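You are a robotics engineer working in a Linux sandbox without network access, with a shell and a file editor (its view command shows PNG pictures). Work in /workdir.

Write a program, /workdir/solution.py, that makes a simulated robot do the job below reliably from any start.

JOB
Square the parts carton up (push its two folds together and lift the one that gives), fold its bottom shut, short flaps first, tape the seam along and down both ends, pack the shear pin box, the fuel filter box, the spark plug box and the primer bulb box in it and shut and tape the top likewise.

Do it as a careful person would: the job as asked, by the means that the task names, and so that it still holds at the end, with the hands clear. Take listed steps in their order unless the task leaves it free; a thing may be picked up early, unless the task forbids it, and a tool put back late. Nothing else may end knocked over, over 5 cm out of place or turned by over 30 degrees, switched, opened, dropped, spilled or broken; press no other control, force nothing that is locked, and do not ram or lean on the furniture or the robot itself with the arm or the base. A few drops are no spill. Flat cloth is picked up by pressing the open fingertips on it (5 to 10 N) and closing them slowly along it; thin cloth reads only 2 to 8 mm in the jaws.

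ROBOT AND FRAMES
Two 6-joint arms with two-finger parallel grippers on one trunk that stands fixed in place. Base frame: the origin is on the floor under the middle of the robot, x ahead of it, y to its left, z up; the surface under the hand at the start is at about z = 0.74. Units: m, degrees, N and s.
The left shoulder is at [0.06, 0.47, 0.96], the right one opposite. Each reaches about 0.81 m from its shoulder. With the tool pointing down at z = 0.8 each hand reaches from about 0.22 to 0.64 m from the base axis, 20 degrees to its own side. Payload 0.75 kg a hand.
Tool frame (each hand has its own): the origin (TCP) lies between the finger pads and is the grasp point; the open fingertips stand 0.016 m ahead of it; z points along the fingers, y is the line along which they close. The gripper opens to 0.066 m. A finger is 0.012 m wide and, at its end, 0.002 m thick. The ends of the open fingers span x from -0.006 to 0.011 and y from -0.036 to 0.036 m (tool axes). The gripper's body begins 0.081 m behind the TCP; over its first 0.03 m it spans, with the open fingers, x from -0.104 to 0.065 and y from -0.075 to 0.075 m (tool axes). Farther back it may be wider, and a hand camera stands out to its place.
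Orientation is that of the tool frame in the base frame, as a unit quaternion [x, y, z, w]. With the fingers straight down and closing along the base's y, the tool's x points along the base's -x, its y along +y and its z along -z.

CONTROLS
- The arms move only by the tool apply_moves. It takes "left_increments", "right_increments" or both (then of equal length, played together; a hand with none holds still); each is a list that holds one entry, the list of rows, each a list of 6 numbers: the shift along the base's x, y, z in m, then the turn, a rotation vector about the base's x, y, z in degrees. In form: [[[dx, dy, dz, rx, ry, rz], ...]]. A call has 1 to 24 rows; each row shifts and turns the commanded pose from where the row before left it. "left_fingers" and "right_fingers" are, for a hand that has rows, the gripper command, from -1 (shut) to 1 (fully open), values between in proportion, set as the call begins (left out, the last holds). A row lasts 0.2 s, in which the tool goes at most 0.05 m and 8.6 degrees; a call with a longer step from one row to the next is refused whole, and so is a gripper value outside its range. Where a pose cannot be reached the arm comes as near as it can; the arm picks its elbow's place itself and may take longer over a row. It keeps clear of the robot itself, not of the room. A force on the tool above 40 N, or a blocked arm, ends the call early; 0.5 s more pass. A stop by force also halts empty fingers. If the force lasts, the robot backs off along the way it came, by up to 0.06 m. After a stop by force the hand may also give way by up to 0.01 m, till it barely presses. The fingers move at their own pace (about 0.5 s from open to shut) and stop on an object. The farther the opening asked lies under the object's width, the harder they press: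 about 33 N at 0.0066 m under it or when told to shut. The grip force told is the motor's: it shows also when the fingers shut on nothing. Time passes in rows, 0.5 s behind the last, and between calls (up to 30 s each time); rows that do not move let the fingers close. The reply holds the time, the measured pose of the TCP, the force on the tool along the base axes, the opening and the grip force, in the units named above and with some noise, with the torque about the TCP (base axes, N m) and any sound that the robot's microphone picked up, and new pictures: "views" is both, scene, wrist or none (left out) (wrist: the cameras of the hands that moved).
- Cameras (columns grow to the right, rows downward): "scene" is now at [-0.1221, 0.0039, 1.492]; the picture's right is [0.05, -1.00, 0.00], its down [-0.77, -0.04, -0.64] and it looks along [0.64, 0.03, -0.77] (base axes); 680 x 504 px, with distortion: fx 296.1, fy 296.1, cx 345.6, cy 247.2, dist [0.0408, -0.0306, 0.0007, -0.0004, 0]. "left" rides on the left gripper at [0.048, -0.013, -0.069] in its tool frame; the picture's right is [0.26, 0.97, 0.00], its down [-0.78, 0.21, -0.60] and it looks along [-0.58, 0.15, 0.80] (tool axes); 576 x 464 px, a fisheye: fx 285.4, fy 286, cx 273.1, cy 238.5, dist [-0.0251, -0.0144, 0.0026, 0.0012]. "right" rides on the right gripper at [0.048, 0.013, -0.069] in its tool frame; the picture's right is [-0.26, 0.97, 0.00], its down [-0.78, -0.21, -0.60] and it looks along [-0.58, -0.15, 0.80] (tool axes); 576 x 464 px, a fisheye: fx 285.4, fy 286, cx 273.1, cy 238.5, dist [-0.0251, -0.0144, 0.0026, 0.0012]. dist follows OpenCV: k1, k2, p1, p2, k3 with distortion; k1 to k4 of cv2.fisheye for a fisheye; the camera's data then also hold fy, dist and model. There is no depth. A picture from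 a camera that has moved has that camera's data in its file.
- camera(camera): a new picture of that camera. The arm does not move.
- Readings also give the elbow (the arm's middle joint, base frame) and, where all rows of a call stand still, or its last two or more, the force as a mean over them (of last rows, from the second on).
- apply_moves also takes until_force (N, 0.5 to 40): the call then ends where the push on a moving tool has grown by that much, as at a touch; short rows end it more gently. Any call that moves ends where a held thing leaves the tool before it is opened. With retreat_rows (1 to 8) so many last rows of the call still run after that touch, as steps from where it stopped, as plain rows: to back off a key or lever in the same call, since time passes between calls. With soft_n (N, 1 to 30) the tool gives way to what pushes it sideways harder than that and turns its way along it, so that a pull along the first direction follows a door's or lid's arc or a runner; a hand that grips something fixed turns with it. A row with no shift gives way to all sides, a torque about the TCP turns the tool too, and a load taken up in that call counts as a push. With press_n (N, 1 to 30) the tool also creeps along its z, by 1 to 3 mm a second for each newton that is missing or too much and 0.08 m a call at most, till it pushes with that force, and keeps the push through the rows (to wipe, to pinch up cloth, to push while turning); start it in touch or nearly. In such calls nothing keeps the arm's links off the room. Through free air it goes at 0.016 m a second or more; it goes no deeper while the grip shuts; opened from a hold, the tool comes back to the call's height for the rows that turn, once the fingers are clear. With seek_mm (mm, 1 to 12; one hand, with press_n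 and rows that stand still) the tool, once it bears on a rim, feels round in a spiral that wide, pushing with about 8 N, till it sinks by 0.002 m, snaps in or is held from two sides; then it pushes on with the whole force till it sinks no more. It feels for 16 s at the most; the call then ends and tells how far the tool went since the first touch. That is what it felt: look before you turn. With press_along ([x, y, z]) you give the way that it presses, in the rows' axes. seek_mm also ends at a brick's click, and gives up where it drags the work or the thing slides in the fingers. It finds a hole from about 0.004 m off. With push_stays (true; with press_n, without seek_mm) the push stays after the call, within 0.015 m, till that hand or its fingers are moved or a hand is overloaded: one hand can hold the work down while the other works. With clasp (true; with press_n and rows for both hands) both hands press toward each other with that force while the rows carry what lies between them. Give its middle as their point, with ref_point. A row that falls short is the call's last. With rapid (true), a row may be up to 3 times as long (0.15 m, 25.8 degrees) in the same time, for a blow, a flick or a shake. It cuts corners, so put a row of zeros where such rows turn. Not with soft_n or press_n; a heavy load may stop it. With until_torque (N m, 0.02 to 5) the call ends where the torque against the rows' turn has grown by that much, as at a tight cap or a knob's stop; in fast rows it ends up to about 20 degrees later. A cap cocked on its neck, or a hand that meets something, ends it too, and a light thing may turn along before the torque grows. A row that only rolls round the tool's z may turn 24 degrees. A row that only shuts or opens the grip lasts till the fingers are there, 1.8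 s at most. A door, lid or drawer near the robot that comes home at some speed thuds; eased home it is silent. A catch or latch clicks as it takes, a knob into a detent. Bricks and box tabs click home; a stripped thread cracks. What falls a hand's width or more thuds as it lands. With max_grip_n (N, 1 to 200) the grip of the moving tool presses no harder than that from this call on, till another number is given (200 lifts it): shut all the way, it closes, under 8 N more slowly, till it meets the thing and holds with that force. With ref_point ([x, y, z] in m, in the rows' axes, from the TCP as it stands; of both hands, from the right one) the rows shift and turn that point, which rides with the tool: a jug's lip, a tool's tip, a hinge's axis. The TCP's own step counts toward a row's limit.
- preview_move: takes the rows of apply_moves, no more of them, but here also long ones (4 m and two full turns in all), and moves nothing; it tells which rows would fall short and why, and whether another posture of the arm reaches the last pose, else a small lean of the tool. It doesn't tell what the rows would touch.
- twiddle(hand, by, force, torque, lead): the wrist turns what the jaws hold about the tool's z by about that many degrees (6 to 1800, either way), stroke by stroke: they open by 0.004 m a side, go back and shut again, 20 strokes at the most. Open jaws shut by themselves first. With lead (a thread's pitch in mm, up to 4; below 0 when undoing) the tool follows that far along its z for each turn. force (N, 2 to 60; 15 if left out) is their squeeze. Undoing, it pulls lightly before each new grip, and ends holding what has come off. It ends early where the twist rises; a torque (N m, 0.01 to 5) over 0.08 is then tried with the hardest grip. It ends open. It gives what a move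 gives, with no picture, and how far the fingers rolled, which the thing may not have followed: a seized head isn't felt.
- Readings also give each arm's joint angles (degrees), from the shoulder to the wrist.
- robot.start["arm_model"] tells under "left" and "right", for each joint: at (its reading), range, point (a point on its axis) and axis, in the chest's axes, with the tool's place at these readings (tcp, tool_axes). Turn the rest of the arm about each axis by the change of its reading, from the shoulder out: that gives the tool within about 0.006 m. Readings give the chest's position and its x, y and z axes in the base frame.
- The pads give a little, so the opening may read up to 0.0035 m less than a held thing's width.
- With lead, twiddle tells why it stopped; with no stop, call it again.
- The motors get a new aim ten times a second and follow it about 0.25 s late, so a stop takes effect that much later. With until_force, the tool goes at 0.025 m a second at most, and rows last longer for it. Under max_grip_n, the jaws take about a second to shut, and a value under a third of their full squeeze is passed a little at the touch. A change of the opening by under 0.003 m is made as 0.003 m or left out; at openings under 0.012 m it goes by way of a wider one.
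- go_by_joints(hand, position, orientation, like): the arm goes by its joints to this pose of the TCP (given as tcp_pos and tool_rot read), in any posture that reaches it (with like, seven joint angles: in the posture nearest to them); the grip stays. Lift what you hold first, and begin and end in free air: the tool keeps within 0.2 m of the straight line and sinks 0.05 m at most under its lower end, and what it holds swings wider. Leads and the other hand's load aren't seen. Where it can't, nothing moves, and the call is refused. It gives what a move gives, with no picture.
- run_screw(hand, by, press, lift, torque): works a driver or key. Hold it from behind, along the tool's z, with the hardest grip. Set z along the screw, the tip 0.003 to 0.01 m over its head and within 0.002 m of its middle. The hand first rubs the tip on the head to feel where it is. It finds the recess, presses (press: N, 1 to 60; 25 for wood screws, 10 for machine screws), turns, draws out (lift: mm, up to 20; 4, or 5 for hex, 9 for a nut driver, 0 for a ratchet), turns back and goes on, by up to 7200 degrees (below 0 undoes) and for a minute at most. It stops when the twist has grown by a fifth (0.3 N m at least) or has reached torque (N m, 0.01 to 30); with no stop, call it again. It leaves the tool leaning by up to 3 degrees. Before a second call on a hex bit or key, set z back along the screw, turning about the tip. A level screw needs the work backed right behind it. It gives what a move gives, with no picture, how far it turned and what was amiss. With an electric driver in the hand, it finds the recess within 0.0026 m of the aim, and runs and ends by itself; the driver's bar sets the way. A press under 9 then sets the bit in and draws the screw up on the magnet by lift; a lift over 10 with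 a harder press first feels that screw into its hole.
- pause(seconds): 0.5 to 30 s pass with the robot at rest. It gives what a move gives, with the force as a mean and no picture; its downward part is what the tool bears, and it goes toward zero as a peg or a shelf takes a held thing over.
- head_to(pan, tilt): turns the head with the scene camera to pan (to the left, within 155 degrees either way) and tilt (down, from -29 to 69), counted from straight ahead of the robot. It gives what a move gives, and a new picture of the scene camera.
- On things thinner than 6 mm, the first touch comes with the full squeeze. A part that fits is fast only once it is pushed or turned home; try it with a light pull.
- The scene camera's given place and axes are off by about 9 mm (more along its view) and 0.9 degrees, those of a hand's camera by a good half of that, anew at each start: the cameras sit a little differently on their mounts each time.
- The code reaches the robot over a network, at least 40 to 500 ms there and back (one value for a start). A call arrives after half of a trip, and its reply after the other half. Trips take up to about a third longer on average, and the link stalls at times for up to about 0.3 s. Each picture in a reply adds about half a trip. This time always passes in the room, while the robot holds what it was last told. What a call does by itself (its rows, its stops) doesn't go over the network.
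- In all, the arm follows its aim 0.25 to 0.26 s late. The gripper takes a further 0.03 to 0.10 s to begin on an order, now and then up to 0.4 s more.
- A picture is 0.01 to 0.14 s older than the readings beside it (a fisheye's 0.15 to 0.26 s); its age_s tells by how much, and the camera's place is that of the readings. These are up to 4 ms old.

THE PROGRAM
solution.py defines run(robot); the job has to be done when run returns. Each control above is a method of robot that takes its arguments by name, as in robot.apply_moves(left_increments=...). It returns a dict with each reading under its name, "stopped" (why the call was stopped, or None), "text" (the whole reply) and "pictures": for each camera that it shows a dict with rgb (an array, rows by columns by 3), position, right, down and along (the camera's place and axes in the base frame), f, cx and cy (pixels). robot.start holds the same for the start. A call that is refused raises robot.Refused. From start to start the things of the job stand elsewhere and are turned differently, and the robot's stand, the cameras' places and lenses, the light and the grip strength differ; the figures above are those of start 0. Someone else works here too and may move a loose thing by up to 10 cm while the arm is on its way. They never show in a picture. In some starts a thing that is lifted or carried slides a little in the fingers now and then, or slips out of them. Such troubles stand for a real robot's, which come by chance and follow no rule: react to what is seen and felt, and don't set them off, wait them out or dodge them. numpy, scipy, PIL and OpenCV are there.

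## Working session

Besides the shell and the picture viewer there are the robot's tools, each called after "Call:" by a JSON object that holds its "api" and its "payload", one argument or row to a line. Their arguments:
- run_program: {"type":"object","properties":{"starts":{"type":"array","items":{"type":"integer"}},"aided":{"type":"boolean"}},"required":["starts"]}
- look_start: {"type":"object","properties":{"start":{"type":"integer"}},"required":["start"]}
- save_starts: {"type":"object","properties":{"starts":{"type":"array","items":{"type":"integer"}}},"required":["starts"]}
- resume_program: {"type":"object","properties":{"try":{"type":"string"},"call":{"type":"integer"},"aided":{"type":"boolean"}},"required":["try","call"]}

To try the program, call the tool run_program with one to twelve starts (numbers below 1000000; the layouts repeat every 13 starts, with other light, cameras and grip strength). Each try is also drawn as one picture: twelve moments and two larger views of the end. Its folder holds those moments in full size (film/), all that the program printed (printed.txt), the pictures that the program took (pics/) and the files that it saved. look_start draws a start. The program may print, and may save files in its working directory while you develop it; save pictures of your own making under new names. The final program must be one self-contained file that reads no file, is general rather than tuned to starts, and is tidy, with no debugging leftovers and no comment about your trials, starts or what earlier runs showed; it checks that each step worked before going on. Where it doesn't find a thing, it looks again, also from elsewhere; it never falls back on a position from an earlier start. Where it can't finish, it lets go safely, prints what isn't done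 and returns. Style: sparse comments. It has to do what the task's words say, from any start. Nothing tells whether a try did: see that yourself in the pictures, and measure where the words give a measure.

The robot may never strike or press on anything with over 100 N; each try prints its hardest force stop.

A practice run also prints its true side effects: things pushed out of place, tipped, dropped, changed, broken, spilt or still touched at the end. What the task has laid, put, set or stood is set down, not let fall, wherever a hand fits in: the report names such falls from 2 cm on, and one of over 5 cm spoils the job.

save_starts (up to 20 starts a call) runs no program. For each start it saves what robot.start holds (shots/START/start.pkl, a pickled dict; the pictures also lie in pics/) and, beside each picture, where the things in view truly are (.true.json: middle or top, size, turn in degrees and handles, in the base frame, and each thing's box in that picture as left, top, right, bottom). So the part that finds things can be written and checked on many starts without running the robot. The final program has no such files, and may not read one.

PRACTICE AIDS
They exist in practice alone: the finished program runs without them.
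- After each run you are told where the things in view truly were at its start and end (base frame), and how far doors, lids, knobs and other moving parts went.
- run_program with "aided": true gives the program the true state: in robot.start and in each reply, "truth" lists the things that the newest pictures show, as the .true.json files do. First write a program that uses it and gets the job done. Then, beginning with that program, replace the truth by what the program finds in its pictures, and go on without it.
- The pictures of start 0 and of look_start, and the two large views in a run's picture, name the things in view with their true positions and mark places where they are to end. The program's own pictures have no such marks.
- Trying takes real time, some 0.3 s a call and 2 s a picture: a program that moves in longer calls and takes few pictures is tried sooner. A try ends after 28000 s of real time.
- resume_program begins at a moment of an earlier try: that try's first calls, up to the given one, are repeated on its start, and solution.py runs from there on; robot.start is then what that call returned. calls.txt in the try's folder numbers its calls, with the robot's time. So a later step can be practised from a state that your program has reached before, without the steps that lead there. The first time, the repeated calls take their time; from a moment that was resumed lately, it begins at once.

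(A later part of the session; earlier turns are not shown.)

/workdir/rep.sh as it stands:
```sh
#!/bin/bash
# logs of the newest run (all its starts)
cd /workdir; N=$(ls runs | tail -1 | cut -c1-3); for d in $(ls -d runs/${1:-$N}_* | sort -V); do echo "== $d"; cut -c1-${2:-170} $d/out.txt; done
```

```bash
cd /workdir; ./rep.sh
```

```text
== runs/063_start0
   [227] fit sta (395,11,-94.1) a87 s0 l0 r0 d(5,11,-4.9) q0.83 | a92 s-0/-0 l0/-0
   [227] fit sta (397,9,-93.3) a90 s0 l0 r0 d(1,-3,0.8) q0.82 | a92 s-0/-0 l0/-0
   [227] fit sta (395,11,-94.1) a87 s0 l0 r0 d(5,11,-4.9) q0.83 | a92 s-0/-0 l0/-0
   [231] fit sta (398,10,-93.4) a92 s0 l0 r0 d(8,10,-4.1) q0.83 | a92 s-0/-0 l0/-0
   [231] fit sta (398,10,-94.1) a92 s0 l0 r0 d(-0,-0,-0.7) q0.83 | a92 s-0/-0 l0/-0
   [231] fit sta (398,10,-93.4) a92 s0 l0 r0 d(8,10,-4.1) q0.83 | a92 s-0/-0 l0/-0
   [236] fit sta (398,28,-91.0) a111 s0 l0 r0 d(8,28,-1.8) q0.90 | a92 s-0/-0 l0/-0
   [236] fit sta (404,28,-88.0) a111 s0 l0 r0 d(6,0,3.0) q0.00 | a92 s-0/-0 l0/-0
   [236] fit sta (398,28,-91.0) a111 s0 l0 r0 d(8,28,-1.8) q0.90 | a92 s-0/-0 l0/-0
  !! call 243 stopped in row 18 (right hand): the force on the tool passed its limit at 41 N 
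   [252] fit sta (359,29,-60.3) a111 s33 l-6 r11 d(-39,1,30.7) q0.85 | a84 s1/37 l0/-1
   [252] fit sta (360,32,-59.4) a111 s33 l-5 r8 d(1,2,1.0) q0.85 | a84 s1/37 l0/-1
   [252] fit sta (359,29,-60.3) a111 s33 l-6 r11 d(-39,1,30.7) q0.85 | a84 s1/37 l0/-1
   [256] fit sta (358,45,-63.2) a111 s23 l-5 r20 d(-40,17,27.9) q0.69 | a84 s1/37 l0/-1
   [256] fit sta (360,48,-62.5) a111 s24 l-3 r14 d(2,2,0.7) q0.69 | a84 s1/37 l0/-1
   [256] fit sta (358,45,-63.2) a111 s23 l-5 r20 d(-40,17,27.9) q0.69 | a84 s1/37 l0/-1
   [261] fit sta (407,28,-91.0) a111 s0 l0 r0 d(9,0,0.0) q0.00 | a84 s1/37 l0/-1
   [261] fit sta (411,32,-97.0) a111 s4 l4 r4 d(4,4,-6.0) q0.00 | a84 s1/37 l0/-1
   [261] fit sta (407,28,-91.0) a111 s0 l0 r0 d(9,0,0.0) q0.00 | a84 s1/37 l0/-1
   [266] fit sta (355,19,-62.4) a111 s16 l11 r-10 d(-43,-9,28.6) q0.92 | a84 s1/37 l1/-1
   [266] fit sta (355,20,-62.5) a111 s18 l10 r-7 d(0,0,-0.1) q0.91 | a84 s1/37 l1/-1
   [266] fit sta (355,19,-62.4) a111 s16 l11 r-10 d(-43,-9,28.6) q0.92 | a84 s1/37 l1/-1
   > not yet: stopped in row 18 (right hand): the force on the tool passed its limit at 41 N (the readings are from after the stop); the commanded pose is now the measure
  !! call 274 stopped in row 3 (right hand): the force on the tool passed its limit at 48 N 
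   [283] fit sta (428,-44,-68.2) a111 s24 l33 r-19 d(73,-63,-5.8) q0.77 | a86 s1/36 l1/1
   [283] fit sta (431,-50,-66.2) a111 s25 l20 r-20 d(3,-6,2.0) q0.77 | a86 s1/36 l1/1
   [283] fit sta (428,-44,-68.2) a111 s24 l33 r-19 d(73,-63,-5.8) q0.77 | a86 s1/36 l1/1
   [287] fit sta (470,-77,13.3) a111 s-335 l38 r117 d(115,-97,75.7) q0.76 | a86 s1/36 l1/1
   [287] fit sta (468,-65,15.8) a111 s-333 l38 r116 d(-2,12,2.5) q0.75 | a86 s1/36 l1/1
   [287] fit sta (470,-77,13.3) a111 s-335 l38 r117 d(115,-97,75.7) q0.76 | a86 s1/36 l1/1
   [292] fit sta (359,23,-60.4) a111 s4 l15 r-6 d(4,4,2.0) q0.00 | a86 s1/36 l1/1
   [292] fit sta (359,35,-60.4) a111 s4 l15 r-6 d(0,12,0.0) q0.00 | a86 s1/36 l1/1
   [292] fit sta (359,23,-60.4) a111 s4 l15 r-6 d(4,4,2.0) q0.00 | a86 s1/36 l1/1
   [297] fit sta (405,-26,-68.3) a111 s45 l25 r-60 d(50,-45,-5.8) q0.87 | a86 s1/36 l1/1
   [297] fit sta (406,-33,-66.9) a111 s41 l23 r-46 d(1,-8,1.3) q0.84 | a86 s1/36 l1/1
   [297] fit sta (405,-26,-68.3) a111 s45 l25 r-60 d(50,-45,-5.8) q0.87 | a86 s1/36 l1/1
   [302] fit sta (450,-92,-74.7) a111 s0 l48 r-17 d(95,-112,-12.3) q0.00 | a86 s1/36 l1/1
   [302] fit sta (459,-81,-79.1) a111 s9 l38 r-24 d(9,11,-4.4) q0.00 | a86 s1/36 l1/1
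   [302] fit sta (450,-92,-74.7) a111 s0 l48 r-17 d(95,-112,-12.3) q0.00 | a86 s1/36 l1/1
   [307] fit sta (355,19,-62.4) a111 s16 l11 r-10 d(0,0,0.0) q0.00 | a86 s1/36 l1/1
   [307] fit sta (355,19,-62.4) a111 s16 l11 r-10 d(0,0,0.0) q0.00 | a86 s1/36 l1/1
   [307] fit sta (355,19,-62.4) a111 s16 l11 r-10 d(0,0,0.0) q0.00 | a86 s1/36 l1/1
   [311] fit sta (479,-54,-56.7) a111 s-13 l5 r-69 d(124,-74,5.8) q0.81 | a87 s1/36 l1/1
   [311] fit sta (424,-60,-92.6) a111 s36 l-3 r-26 d(-55,-5,-35.9) q0.93 | a87 s1/36 l1/1
   [311] fit sta (479,-54,-56.7) a111 s-13 l5 r-69 d(124,-74,5.8) q0.81 | a87 s1/36 l1/1
   > not yet: stopped in row 3 (right hand): the force on the tool passed its limit at 48 N (the readings are from after the stop); the commanded pose is now the measured
  !! call 317 stopped in row 15 (right hand): the force on the tool passed its limit at 46 N 
   [326] fit sta (448,-127,-103.0) a111 s25 l5 r33 d(23,-68,-10.5) q0.83 | a88 s-1/36 l1/2
   [326] fit sta (443,-133,-105.2) a111 s22 l0 r33 d(-5,-6,-2.2) q0.84 | a88 s-1/36 l1/2
   [326] fit sta (448,-127,-103.0) a111 s25 l5 r33 d(23,-68,-10.5) q0.83 | a88 s-1/36 l1/2
   [330] fit sta (466,-129,-100.1) a111 s26 l10 r30 d(42,-69,-7.6) q0.74 | a88 s-1/36 l1/2
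   [330] fit sta (454,-141,-91.2) a111 s17 l-5 r48 d(-12,-12,8.9) q0.76 | a88 s-1/36 l1/2
   [330] fit sta (466,-129,-100.1) a111 s26 l10 r30 d(42,-69,-7.6) q0.74 | a88 s-1/36 l1/2
   [334] fit sta (465,-160,-88.6) a111 s39 l45 r29 d(41,-100,3.9) q0.81 | a88 s-1/36 l1/2
   [334] fit sta (455,-165,-96.5) a111 s40 l42 r48 d(-10,-6,-7.8) q0.81 | a88 s-1/36 l1/2
   [334] fit sta (465,-160,-88.6) a111 s39 l45 r29 d(41,-100,3.9) q0.81 | a88 s-1/36 l1/2
   [339] fit sta (483,-174,-11.4) a111 s-37 l-20 r10 d(59,-114,81.2) q0.85 | a88 s-1/36 l1/2
   [339] fit sta (483,-174,-11.3) a111 s-3 l-1 r-0 d(-0,0,0.0) q0.83 | a88 s-1/36 l1/2
   [339] fit sta (483,-174,-11.4) a111 s-37 l-20 r10 d(59,-114,81.2) q0.85 | a88 s-1/36 l1/2
   [344] fit sta (423,-60,-91.6) a111 s37 l9 r-26 d(-1,-0,1.0) q0.00 | a88 s-1/36 l1/2
   [344] fit sta (422,-57,-90.1) a111 s29 l15 r-31 d(-1,3,1.4) q0.00 | a88 s-1/36 l1/2
   [344] fit sta (423,-60,-91.6) a111 s37 l9 r-26 d(-1,-0,1.0) q0.00 | a88 s-1/36 l1/2
   [349] fit sta (447,-142,-81.8) a111 s47 l-10 r2 d(23,-82,10.8) q0.90 | a88 s-1/36 l1/2
   [349] fit sta (445,-142,-84.6) a111 s47 l-8 r24 d(-2,-1,-2.7) q0.91 | a88 s-1/36 l1/2
   [349] fit sta (447,-142,-81.8) a111 s47 l-10 r2 d(23,-82,10.8) q0.90 | a88 s-1/36 l1/2
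   > not yet: stopped in row 15 (right hand): the force on the tool passed its limit at 46 N (the readings are from after the stop); the commanded pose is now the measure
FAILED folding the short bottom flaps | stopped in row 15 (right hand): the force on the tool passed its limit at 46 N (the readings are from after the stop); the command
[350] at l [456 -18 999] e[0 0 2] F[ 6 -6  2] w66 | r [ 429 -423  962] e[ 0 -3  1] F[-1 -1 -1] w66
```

```bash
cd /workdir; ls; wc -l dev/*.py; cat dev/drive.py; cat dev/cfg.json; cat cfg.sh rep.sh
```

```text
cfg.sh
dev
dry.py
last.sh
mos.py
pics
rep.sh
runs
sc.sh
scan1.py
scan2.py
scan3.py
shots
solution.py
start0
tmp
    75 dev/ba.py
    70 dev/bot.py
    18 dev/chk.py
    22 dev/chk2.py
   483 dev/core.py
     5 dev/data.py
    68 dev/dbg.py
    36 dev/design.py
    86 dev/drive.py
    54 dev/dry2.py
     9 dev/e1.py
    23 dev/e10.py
    27 dev/e11.py
    10 dev/e12.py
    24 dev/e13.py
    29 dev/e14.py
    20 dev/e15.py
    37 dev/e16.py
    32 dev/e17.py
    15 dev/e18.py
    48 dev/e19.py
    27 dev/e2.py
    57 dev/e20.py
    12 dev/e21.py
    50 dev/e22.py
     6 dev/e23.py
     8 dev/e3.py
    27 dev/e4.py
    19 dev/e5.py
    45 dev/e6.py
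    10 dev/e7.py
    23 dev/e8.py
    39 dev/e9.py
     4 dev/ed.py
    22 dev/exp_cal.py
    33 dev/fit1.py
    25 dev/fit2.py
    14 dev/fit3.py
    27 dev/fit4.py
   289 dev/job.py
    82 dev/kin.py
   267 dev/plan.py
   400 dev/see.py
     8 dev/t1.py
    15 dev/t10.py
    13 dev/t11.py
    14 dev/t12.py
    16 dev/t13.py
    23 dev/t2.py
    17 dev/t3.py
    15 dev/t4.py
    27 dev/t5.py
    13 dev/t6.py
     8 dev/t7.py
     3 dev/t8.py
    24 dev/t9.py
    16 dev/unfold.py
   555 dev/work.py
  3444 total
"""dev driver: CFG file decides where to resume; checkpoints after each step"""
import glob,traceback,sys
from dbg import *
import job,plan,work,see,unfold
from job import *
STRICT.clear()
def f3(c): return f"{c.stance[:3]} ({c.x*1e3:.0f},{c.y*1e3:.0f},{c.yaw:.1f}) a{c.alpha:.0f} s{c.short:.0f} l{c.left:.0f} r{c.right:.0f}"
job.print=lambda *a: log('   >',*a)
_fc=Scene.fit_carton
BOT=[None]; VERB=[0]
def fit_carton(self,views,guess,*free):
    c,s=_fc(self,views,guess,*free); b=BOT[0]; T=b.api.truth
    g=lambda *ns:'/'.join(f"{T[n]['now']:.0f}" if n in T else '?' for n in ns); e='top' if c.stance=='sitting' else 'bottom'
    log(f'   [{b.api.n}] fit {f3(c)} d({(c.x-guess.x)*1e3:.0f},{(c.y-guess.y)*1e3:.0f},{c.yaw-guess.yaw:.1f}) q{s:.2f} | a{g("left wall")} s{g(f"left {e} flap",f"right {e} flap")} l{g(f"front {e} flap",f"back {e} flap")}') if VERB[0] or 'short' in free or s<.93 or np.hypot(c.x-guess.x,c.y-guess.y)>.008 or abs(c.yaw-guess.yaw)>3 else 0
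    pickle.dump((views,guess,free,c,dict(T)),open(f'fit{b.api.n:04d}.pkl','wb'))
    return c,s
Scene.fit_carton=fit_carton
_it=Job.is_taped
def is_taped(self):
    from PIL import Image
    r=_it(self); c=self.scene.carton; pickle.dump((self.views,c,self.scene),open(f'walls{self.api.n}.pkl','wb'))
    Image.fromarray(unfold.unfold(self.views,c)).save(f'walls{self.api.n}.png'); return r
Job.is_taped=is_taped
_sh=Job.see_held
def see_held(self,h,name,inhand):
    look=self.look; got=[]
    self.look=lambda *a: got.extend(look(*a)) or got
    try: return _sh(self,h,name,inhand)
    finally: del self.look; pickle.dump((got,name,inhand,self.scene),open(f'held{self.api.n}.pkl','wb'))
Job.see_held=see_held
def run(robot):
    cfg=json.load(open('/workdir/dev/cfg.json')); b=BOT[0]=Job(Spy(robot)); first=0
    S=int(os.getcwd().split('start')[-1].split('_')[0])
    try: go(b,cfg,S)
    except Exception as e:
        log('FAILED',WHAT[0],'|',e,'|',' < '.join(f'{t.name}:{t.lineno}' for t in traceback.extract_tb(e.__traceback__)[::-1][:6])); shot(b,'fail'); brief(b,'at')
WHAT=['']
def go(b,cfg,S):
    first=0
    if cfg.get('pre'): exec(cfg['pre'])
    if cfg.get('cal'):
        d='/workdir/runs/009_start0' if S==0 else f'/workdir/runs/052_start{S}'
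        b.arm,b.api.n,b.api.truth,_=pickle.load(open(d+'/ck_cal.pkl','rb'))
        from data import load
        v,T,cal,pts=load(S)
        for h in HANDS: b.arm[h].q=b.arm[h].q-b.arm[h].offset
        b.take_stock(v,cal,pts); first=1; save(b,1)
    elif cfg.get('run'):
        first=cfg['step']; st,b.api.n,b.api.truth=pickle.load(open(glob.glob(f"/workdir/runs/{cfg['run']}_*/ck{first:02d}.pkl")[0],'rb'))
        b.__dict__.update(st)
        if cfg.get('replan'): exec(cfg['replan'])
    for i,(what,act,*args) in enumerate(b.steps()):
        if i<first: continue
        if i>=cfg.get('stop',99): break
        WHAT[0]=what; act(*args)
        save(b,i+1,what)
        if cfg.get('snap',1) and i>0 and (i>=6 or cfg.get('snap')==2): shot(b,f'{i:02d}')
def shot(b,tag):
    from PIL import Image
    Image.fromarray(b.api.camera(camera='scene')['pictures']['scene']['rgb']).save(f's{b.api.n:04d}_{tag}_scene.png')
def save(b,i,what=''):
    b.call('pause',seconds=.5)
    pickle.dump(({k:v for k,v in b.__dict__.items() if k not in('api','reply','views','put_back')},b.api.n,b.api.truth),open(f'ck{i:02d}.pkl','wb'))
    open('ck.txt','a').write(f"{i}:{b.api.n} "); log(f"ck{i} {b.api.n}") if i in (1,5,7,10,13,15,19,22,24) or VERB[0] else 0
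    if i==1:
        P=b.plan; f=lambda p:f'({p[0]:.3f},{p[1]:.3f},{p[2]:.0f})'
        log('   flat',f(P.flat),'fold',f(P.fold),'seal',f(P.seal),'B'*P.flipped,'pack',f(P.pack),''.join(h[0] for h in P.packer.values()),'rest',((P.rest.c-b.gun_place.c)[:2]*100).round().astype(int),{k:round(float(v),1) for k,v in P.strain.items() if v>.3})
def trace_tape(b,cams=('left','right')):
    """log every play while the gun is held"""
    import inspect
    from PIL import Image
    play=Robot.play
    def p(self,tracks,*a,**k):
        n0=len(self.heard); play(self,tracks,*a,**k)
        if self is b and any(f.function.startswith('tape') for f in inspect.stack()[1:6]):
            c=b.scene.carton; grip=GUN_GRIPS[b.arm['right'].flipped]; top=c.top+.002*Z
            o=[]
            for P,R in (b.pose('right'),b.goal('right')):
                r=(P+R@((ROLLER-GRIP)@grip)-top)@c.R; u=(R@grip.T)[:,0]@c.R
                o.append(f"s{r[0]*1e3:.0f} m{r[1]*1e3:.0f} z{r[2]*1e3:.0f} p{np.degrees(np.arctan2(u[2],-u[0])):.0f}")
            l=(b.spot('left',TIP)-top)@c.R
            if 'right' in tracks and '-' in o[0][:2] or VERB[0]: log(f"   [{b.api.n}] {o[0]} | {o[1]} w{b.width('right')*1e3:.1f} {' '.join(x[7:] for x in self.heard[n0:])}")
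            if cams and '-' in o[0][:2]:
                vs=b.look(*cams); pickle.dump((vs,c),open(f'tp{b.api.n:04d}.pkl','wb'))
                for v in vs: Image.fromarray(v.rgb).save(f'tp{b.api.n:04d}_{v.hand}.png')
    Job.play=p
{"run":"062","step":10,"stop":13,"pre":"trace_tape(b,())","replan":"b.last_seen=b.scene.carton; b.see_carton('alpha'); VERB[0]=0","snap":0}
#!/bin/bash
# cfg.sh cal [stop] | cfg.sh RUN STEP [stop] | cfg.sh new [snap]
if [ "$1" = cal ]; then echo "{\"cal\":1,\"stop\":${2:-99}}"; elif [ "$1" = new ]; then echo "{\"snap\":${2:-1}}"; else echo "{\"run\":\"$1\",\"step\":$2,\"stop\":${3:-99}}"; fi > /workdir/dev/cfg.json
#!/bin/bash
# logs of the newest run (all its starts)
cd /workdir; N=$(ls runs | tail -1 | cut -c1-3); for d in $(ls -d runs/${1:-$N}_* | sort -V); do echo "== $d"; cut -c1-${2:-170} $d/out.txt; done
```

```bash
cd /workdir; cat dev/core.py
```

```text
import cv2
import numpy as np
from scipy.optimize import least_squares
from scipy.spatial.transform import Rotation

# ---------------------------------------------------------------- geometry

X, Y, Z = np.eye(3)
HANDS = ('left', 'right')
SIDE = {'left': 1, 'right': -1}


class Failed(Exception):
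    pass


class Stopped(Failed):
    pass


def vec(*v):
    return np.array(v, float)


def norm(v):
    return np.linalg.norm(v, axis=-1)


def unit(v):
    v = np.asarray(v, float)
    return v / norm(v)[..., None]


def skew(v):
    return np.cross(np.eye(3), np.asarray(v)[..., None, :])


def rot(axis, deg):
    return cv2.Rodrigues(axis * np.radians(deg))[0]


def turn(v):
    return rot(v, 1)


def turn_of(R):
    return np.degrees(Rotation.from_matrix(R).as_rotvec())


def wrap(a, period=360):
    return (a + period / 2) % period - period / 2


def heading(v):
    return np.degrees(np.arctan2(v[1], v[0]))


def cosd(a):
    return np.cos(np.radians(a))


def sind(a):
    return np.sin(np.radians(a))


def frame(z, x):
    z = unit(z)
    x = unit(x - z * (x @ z))
    return np.column_stack([x, np.cross(z, x), z])


DOWN = frame(-Z, -X)


def aim(head, tilt=0, roll=0):
    """Tool tilted from straight down toward a heading, then rolled about its own axis."""
    return rot(Z, head) @ rot(Y, -tilt) @ DOWN @ rot(Z, roll)


# ---------------------------------------------------------------- arm model

UPPER, BEND, FORE, HAND = np.hypot(.3, .06), np.degrees(np.arctan2(.06, .3)), .3, .1997
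LEVEL = frame(X, -Z)
LIMITS = np.array([[-175, 175], [-104, 70], [2, 178], [-175, 175], [-105, 126], [-175, 175.]])


def shoulder(hand):
    return vec(.06, .47 * SIDE[hand], .96)


def chain(hand, q):
    """Tool pose, and the axis and a point of every joint."""
    s, top = SIDE[hand], shoulder(hand)
    waist = rot(Z, -s * q[0])
    elbow = top + waist @ rot(Y, q[1] + BEND)[:, 2] * UPPER
    fore = waist @ rot(Y, q[1] + q[2] - 90)
    wrist = elbow + fore[:, 0] * FORE
    rolled = fore @ rot(X, -s * q[3])
    R = rolled @ rot(Y, q[4]) @ rot(X, -s * q[5]) @ LEVEL
    axes = np.array([-s * Z, waist[:, 1], waist[:, 1], -s * fore[:, 0], rolled[:, 1], -s * R[:, 2]])
    return wrist + R[:, 2] * HAND, R, axes, np.array([top, top, elbow, wrist, wrist, wrist])


def forward(hand, q):
    return chain(hand, q)[:2]


def other_wrist(q):
    return q * (1, 1, 1, 1, -1, 1) + (0, 0, 0, 180, 0, 180)


def inverse(hand, p, R, near=None):
    """Joint angles nearest to `near` (wrist bent down without it), or None beyond the arm's length."""
    s, w = SIDE[hand], p - R[:, 2] * HAND - shoulder(hand)
    d = norm(w)
    if not .05 < d < UPPER + FORE - 1e-4:
        return None
    q1 = -s * heading(w)
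    q2 = np.degrees(np.arctan2(np.hypot(w[0], w[1]), w[2])
                    - np.arccos((UPPER ** 2 + d * d - FORE ** 2) / (2 * UPPER * d))) - BEND
    q3 = 180 - np.degrees(np.arccos((UPPER ** 2 + FORE ** 2 - d * d) / (2 * UPPER * FORE))) + BEND
    M = (rot(Z, -s * q1) @ rot(Y, q2 + q3 - 90)).T @ R @ LEVEL.T
    q = vec(q1, q2, q3, -s * np.degrees(np.arctan2(M[1, 0], -M[2, 0])),
            np.degrees(np.arccos(np.clip(M[0, 0], -1, 1))), -s * np.degrees(np.arctan2(M[0, 1], M[0, 2])))
    if near is None:
        return q
    return min((near + wrap(a - near) for a in (q, other_wrist(q))), key=lambda a: norm(a - near))


def margin(q):
    return -99 if q is None else min((q - LIMITS[:, 0]).min(), (LIMITS[:, 1] - q).min())


def weight_torques(hand, q):
    p, R, axes, at = chain(hand, q)
    top, elbow, wrist = at[1:4]
    masses = [(.8, top + .7 * (elbow - top), 1), (.35, elbow + .4 * (wrist - elbow), 2),
              (.4, elbow + .8 * (wrist - elbow), 3), (.25, wrist + .04 * R[:, 2], 4),
              (.55, wrist + R @ vec(-.01, 0, .1), 5)]
    return sum((axes * np.cross(c - at, -9.81 * m * Z)).sum(1) * (np.arange(6) <= last) for m, c, last in masses)


def trail(hand, q, way):
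    """How far the soft joints rest from their command, given the way each last moved."""
    load = weight_torques(hand, q)
    sag = vec(0, .11, -.41, 0, .1, 0) + vec(0, .19, .133, .94, .5, 0) * load
    return sag - way * (vec(.17, .55, .3, .2, .2, .25) + vec(0, .078, 0, 0, 0, 0) * np.abs(load))


STIFFNESS = vec(2.75, 4.6, 4.0, 1.25, 1.4, .4)
FREE = np.zeros(6)


def wrench(force, lever):
    return np.r_[force, np.cross(lever, force)]


class Arm:
    offset = mount = bias = way = push = FREE
    load, flipped = (0, np.zeros(3)), False

    def __init__(self, hand):
        self.hand = hand
        self.q = self.sent = None

    def command(self, q, way):
        p, R, axes, at = chain(self.hand, q)
        w = self.push + wrench(self.load[0] * Z, R @ self.load[1])
        give = (axes * (np.cross(p - at, w[:3]) + w[3:])).sum(1) / STIFFNESS
        return forward(self.hand, q - self.offset - trail(self.hand, q, way) + self.bias + give)


def reading(reply, hand):
    return (np.array(reply[hand + '_tcp_pos']), Rotation.from_quat(reply[hand + '_tool_rot']).as_matrix(),
            np.delete(reply[hand + '_joint angles'], 2))


def corrected(hand, p, R, q, offset):
    (p0, R0), (p1, R1) = forward(hand, q), forward(hand, q + offset)
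    return p + p1 - p0, R1 @ R0.T @ R


class View:
    """A hand camera's picture with its calibrated place."""

    def __init__(self, hand, picture, reply):
        self.hand, self.rgb = hand, picture['rgb']
        self.f, self.c = vec(picture['f'], picture.get('fy', picture['f'])), vec(picture['cx'], picture['cy'])
        self.dist = np.array(picture['dist'], float)
        self.read = reading(reply, hand)
        self.width = reply[hand + '_gripper_width']
        axes = np.column_stack([picture[k] for k in ('right', 'down', 'along')])
        p, R, _ = self.read
        self.seat = R.T @ (picture['position'] - p), R.T @ Rotation.from_matrix(axes).as_matrix()
        self.place(np.zeros(6), np.zeros(6))

    def place(self, offset, mount):
        p, R = self.tool = corrected(self.hand, *self.read, offset)
        self.p = p + R @ (self.seat[0] + mount[:3])
        self.R = R @ turn(mount[3:]) @ self.seat[1]
        return self

    def bend(self, t):
        return 1 + np.polyval(np.r_[self.dist[::-1], 0], t * t)

    def project(self, points):
        c = (points - self.p) @ self.R
        r = norm(c[..., :2]) + 1e-12
        t = np.minimum(np.arctan2(r, c[..., 2]), 1.5)
        return c[..., :2] * (t * self.bend(t) / r)[..., None] * self.f + self.c

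    def bearing(self, pixels):
        m = (pixels - self.c) / self.f
        r = t = norm(m) + 1e-12
        for _ in range(6):
            t = r / self.bend(t)
        return np.concatenate([m * (np.sin(t) / r)[..., None], np.cos(t)[..., None]], -1)

    def on_level(self, pixels, z):
        ray = self.bearing(pixels) @ self.R.T
        return self.p + ray * ((z - self.p[2]) / ray[..., 2])[..., None]


class Robot:
    """Moves the hands through true poses, making up for joint offsets, sag and friction."""

    def __init__(self, robot):
        self.api, self.reply, self.heard = robot, robot.start, []
        self.arm = {h: Arm(h) for h in HANDS}
        for h in HANDS:
            self.resync(h)

    def call(self, name, **args):
        self.reply = getattr(self.api, name)(**args)
        self.heard += [line for line in self.reply['text'].splitlines() if line.startswith('heard')]
        return self.reply

    def has_heard(self, sound):
        return any(sound in line for line in self.heard)

    def joints(self, hand):
        return reading(self.reply, hand)[2] + self.arm[hand].offset

    def pose(self, hand):
        return corrected(hand, *reading(self.reply, hand), self.arm[hand].offset)

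    def goal(self, hand):
        return forward(hand, self.arm[hand].q)

    def width(self, hand):
        return self.reply[hand + '_gripper_width']

    def resync(self, hand):
        arm = self.arm[hand]
        arm.q, arm.way, arm.bias, arm.push = self.joints(hand), FREE, FREE, FREE
        arm.sent = arm.command(arm.q, 0)

    def anchor(self, hand, q):
        """Go by joints, which also makes the controller's aim known exactly."""
        arm = self.arm[hand]
        arm.q, arm.way, arm.bias, arm.push = q, FREE, FREE, FREE
        p, R = arm.sent = arm.command(q, 0)
        self.call('go_by_joints', hand=hand, position=p.tolist(),
                  orientation=Rotation.from_matrix(R).as_quat().tolist(), like=np.insert(q, 2, 0).tolist())

    def play(self, tracks, fingers=None, hold=2, **extra):
        """Run joint tracks of equal length together."""
        aims = {}
        for h, track in tracks.items():
            arm, aims[h] = self.arm[h], []
            for stop in track:
                q, arm.push = stop[:6], stop[6:] if len(stop) > 6 else FREE
                arm.way = np.clip(arm.way + (q - arm.q) / .15, -1, 1)
                arm.q = q
                aims[h].append(arm.command(q, arm.way))
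            aims[h] += aims[h][-1:] * (hold - 1) + [arm.command(arm.q, 0)] * (hold > 0)
        rows = {h: [] for h in tracks}
        for step in zip(*aims.values()):
            moves = {}
            for h, (p, R) in zip(aims, step):
                arm = self.arm[h]
                moves[h] = np.r_[p - arm.sent[0], turn_of(R @ arm.sent[1].T)]
                arm.sent = p, R
            n = 1 + int(max(max(norm(m[:3]) / .049, norm(m[3:]) / 8.5) for m in moves.values()))
            for h in rows:
                rows[h] += [(moves[h] / n).tolist()] * n
        grips = {h + '_fingers': float(v) for h, v in (fingers or {}).items()}
        for i in range(0, len(rows[h]), 24):
            self.call('apply_moves', **{h + '_increments': [r[i:i + 24]] for h, r in rows.items()}, **grips, **extra)
            if self.reply['stopped']:
                for h in tracks:
                    self.resync(h)
                raise Stopped(self.reply['stopped'])

    def trace(self, paths, step=.02, spin=6):
        """Joint tracks along straight lines through each hand's poses, which may carry a push."""
        q, push = {h: self.arm[h].q for h in paths}, {h: self.arm[h].push for h in paths}
        tracks = {h: [] for h in paths}
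        for poses in zip(*paths.values()):
            legs = {}
            for h, (p, R, *rest) in zip(paths, poses):
                p0, R0 = forward(h, q[h])
                legs[h] = p0, R0, p - p0, turn_of(R @ R0.T), (rest[0] if rest else FREE) - push[h]
            n = 1 + int(max(max(norm(d) / step, norm(w) / spin, norm(f[:3]) / 3)
                            for _, _, d, w, f in legs.values()) - 1e-6)
            for h, (p0, R0, d, w, f) in legs.items():
                for t in np.arange(1, n + 1) / n:
                    q[h], push[h] = inverse(h, p0 + t * d, turn(t * w) @ R0, q[h]), push[h] + f / n
                    if margin(q[h]) < 0:
                        raise Failed(f'the {h} hand does not reach {np.round(p0 + t * d, 3)}')
                    tracks[h].append(np.r_[q[h], push[h]])
        return tracks

    def follow(self, paths, step=.02, spin=6, **extra):
        self.play(self.trace(paths, step, spin), **extra)

    def move(self, hand, p=None, R=None, push=FREE, grip=None, **extra):
        p0, R0 = self.goal(hand)
        pose = p0 if p is None else p, R0 if R is None else R, push
        self.follow({hand: [pose]}, fingers=None if grip is None else {hand: grip}, **extra)

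    def shift(self, hand, by, **extra):
        self.move(hand, self.goal(hand)[0] + by, **extra)

    def between(self, start, goal):
        """Tracks that run straight in joint space."""
        n = 1 + int(max((np.abs(q - start[h]) / vec(4, 4, 5, 7, 7, 8)).max() for h, q in goal.items()))
        return {h: np.linspace(start[h], q, n + 1)[1:] for h, q in goal.items()}

    def settle(self, *hands, within=.001):
        """Trim the command till hands that hang free are where they should be."""
        for _ in range(3):
            off = [h for h in hands if norm(self.pose(h)[0] - self.goal(h)[0]) > within]
            if not off:
                return
            for h in off:
                arm = self.arm[h]
                miss = inverse(h, *self.goal(h), arm.q) - inverse(h, *self.pose(h), arm.q)
                arm.way = np.clip(miss / .1, -1, 1)
                arm.bias = np.clip(arm.bias + .6 * miss, -3, 3)
            self.play({h: [self.arm[h].q] for h in off}, hold=3)

    def look(self, *hands):
        reply = self.call('pause', seconds=.5)
        return [View(h, self.api.camera(camera=h)['pictures'][h], reply).place(self.arm[h].offset, self.arm[h].mount)
                for h in hands]


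# ---------------------------------------------------------------- calibration

SURVEY = [(.27, .45, 1.08, -10, -10, 0), (.26, .40, 1.08, 80, 55, 130), (.35, .16, 1.04, 80, 60, 100),
          (.40, .35, 1.12, 40, 55, -150), (.38, .15, 1.06, -30, -20, 20), (.30, .20, 1.12, 40, -10, 30),
          (.25, .29, 1.12, -10, 65, -150), (.32, .17, 1.03, -30, 60, 140), (.40, .17, 1.05, -20, -20, -110),
          (.40, .32, 1.06, 35, -20, 0)]


def survey_joints(hand, x, y, z, head, tilt, roll):
    s = SIDE[hand]
    return inverse(hand, vec(x, s * y, z), aim(-s * head, tilt, -s * roll))


def survey(bot):
    views = []
    for k, stop in enumerate(SURVEY):
        targets = {h: survey_joints(h, *stop) for h in HANDS}
        if k == 0:
            for h in HANDS:
                p, R = bot.goal(h)
                bot.move(h, vec(p[0], p[1], 1.08), grip=1, step=.04, hold=0)
                bot.anchor(h, targets[h])
        else:
            bot.play(bot.between({h: bot.arm[h].q for h in HANDS}, targets))
        views += bot.look(*HANDS)
    return views


def clear_pixels(views):
    """Where pictures taken with open fingers show the room, not the fingers or the lens rim."""
    bright = np.array([cv2.GaussianBlur(v.rgb.max(2), (0, 0), 1) for v in views])
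    level = np.median(bright, 0)
    return level > .5 * np.percentile(level, 80)


def feature_tracks(views, features, tolerance):
    parent = {}

    def root(a):
        while parent.setdefault(a, a) != a:
            parent[a] = a = parent[parent[a]]
        return a

    for i, (rays, marks) in enumerate(features):
        for j, (rays2, marks2) in enumerate(features[:i]):
            alike = marks @ marks2.T
            best = alike.argmax(1)
            gap = 1 - np.partition(alike, -2, 1)[:, -2:]
            a = np.flatnonzero((alike.argmax(0)[best] == np.arange(len(best))) & (gap[:, 1] < .58 * gap[:, 0]))
            n = np.cross(unit(views[j].p - views[i].p), rays[a] @ views[i].R.T)
            a = a[np.abs((n * (rays2[best[a]] @ views[j].R.T)).sum(1)) < tolerance * np.maximum(norm(n), .2)]
            if tolerance > .02 and len(a) > 10:
                flat = [r[:, :2] / r[:, 2:] for r in (rays[a], rays2[best[a]])]
                keep = cv2.findEssentialMat(*flat, np.eye(3), cv2.RANSAC, .999, .005)[1]
                a = a[keep[:, 0] > 0] if keep is not None else a[:0]
            if len(a) > 8:
                for k in a:
                    first = root((i, k))
                    parent[first] = root((j, best[k]))
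    groups = {}
    for a in list(parent):
        groups.setdefault(root(a), []).append(a)
    groups = [g for g in groups.values() if len(g) > 2 and len({i for i, _ in g}) == len(g)]
    seen = [(i, n, features[i][0][k]) for n, g in enumerate(groups) for i, k in g]
    if len(groups) < 60:
        raise Failed('the cameras show too little to calibrate the arms')
    return [np.array(column) for column in zip(*seen)]


def adjust(views, state, cam, point, rays):
    """Bundle adjustment of joint offsets, camera mounts and a small slack of every view."""
    n, m = len(views), point.max() + 1
    sigma = np.r_[([3] * 6 + [.005] * 3 + [.5] * 3) * 2, ([.0005] * 3 + [.07] * 3) * n]

    def total(index, size, values):
        out = np.zeros((size,) + values.shape[1:])
        np.add.at(out, index, values)
        return out

    points = None
    for k in range(16):
        chain_rule = np.zeros((n, 6, len(state)))
        for i, v in enumerate(views):
            a, own = 12 * HANDS.index(v.hand), slice(24 + 6 * i, 30 + 6 * i)
            v.place(state[a:a + 6], state[a + 6:a + 12] + state[own])
            _, R, axes, at = chain(v.hand, v.read[2] + state[a:a + 6])
            chain_rule[i, :, a:a + 6] = np.radians(np.c_[np.cross(axes, v.p - at), axes].T)
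            chain_rule[i, :, a + 6:a + 12] = chain_rule[i, :, own] = np.kron(np.diag([1, np.radians(1)]), R)
        eyes = np.array([v.p for v in views])[cam]
        r = np.einsum('nij,nj->ni', np.array([v.R for v in views])[cam], rays)
        if points is None:
            across = np.eye(3) - r[:, :, None] * r[:, None]
            points = np.linalg.solve(total(point, m, across) + 1e-9 * np.eye(3),
                                     total(point, m, across @ eyes[..., None]))[..., 0]
        far = norm(points[point] - eyes)
        u = (points[point] - eyes) / far[:, None]
        miss = (u - r)[..., None]
        w = ((far > .1) / (1 + (norm(u - r) / max(.002, .04 * .65 ** k)) ** 2) / .002 ** 2)[:, None, None]
        by_point = (np.eye(3) - u[:, :, None] * u[:, None]) / far[:, None, None]
        by_cam = np.concatenate([-by_point, skew(r)], 2)
        wp, wc = w * by_point.transpose(0, 2, 1), w * by_cam.transpose(0, 2, 1)
        spread = np.linalg.inv(total(point, m, wp @ by_point) + 30 * np.eye(3))
        pull = total(point, m, wp @ miss)[..., 0]
        link = np.zeros((n, 6, m, 3))
        link[cam, :, point] = wc @ by_point
        eased = np.einsum('nimj,mjk->nimk', link, spread).reshape(6 * n, -1)
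        link, J = link.reshape(6 * n, -1), chain_rule.reshape(6 * n, -1)
        H = -eased @ link.T
        for i, block in enumerate(total(cam, n, wc @ by_cam)):
            H[6 * i:6 * i + 6, 6 * i:6 * i + 6] += block
        g = total(cam, n, wc @ miss).ravel() - eased @ pull.ravel()
        step = -np.linalg.solve(J.T @ H @ J + np.diag(sigma ** -2), J.T @ g + state / sigma ** 2)
        points = points - np.einsum('mij,mj->mi', spread, pull + (link.T @ J @ step).reshape(m, 3))
        state = state + step
    good = norm(u - r) < .004
    return state, points[np.bincount(point, good) > 2], good.mean()


def calibrate(views):
    """Joint offsets and camera mounts of both arms, and the points seen in the room."""
    sift = cv2.SIFT_create(1500, contrastThreshold=.02, enable_precise_upscale=True)
    clear = {h: clear_pixels([v for v in views if v.hand == h]) for h in HANDS}
    features = []
    for v in views:
        mask = cv2.erode(clear[v.hand].astype(np.uint8), np.ones((9, 9)))
        spots, marks = sift.detectAndCompute(cv2.cvtColor(v.rgb, cv2.COLOR_RGB2GRAY), mask)
        small = np.array([s.size < 12 for s in spots])
        features.append((v.bearing(np.array([s.pt for s in spots])[small]),
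                         np.sqrt(marks / marks.sum(1, keepdims=True))[small]))
    state = np.zeros(24 + 6 * len(views))
    for tolerance in (.2, .007):
        state, points, share = adjust(views, state, *feature_tracks(views, features, tolerance))
    if share < .6:
        raise Failed('the pictures do not agree on the calibration of the arms')
    return state[:24].reshape(2, 2, 6), points
```

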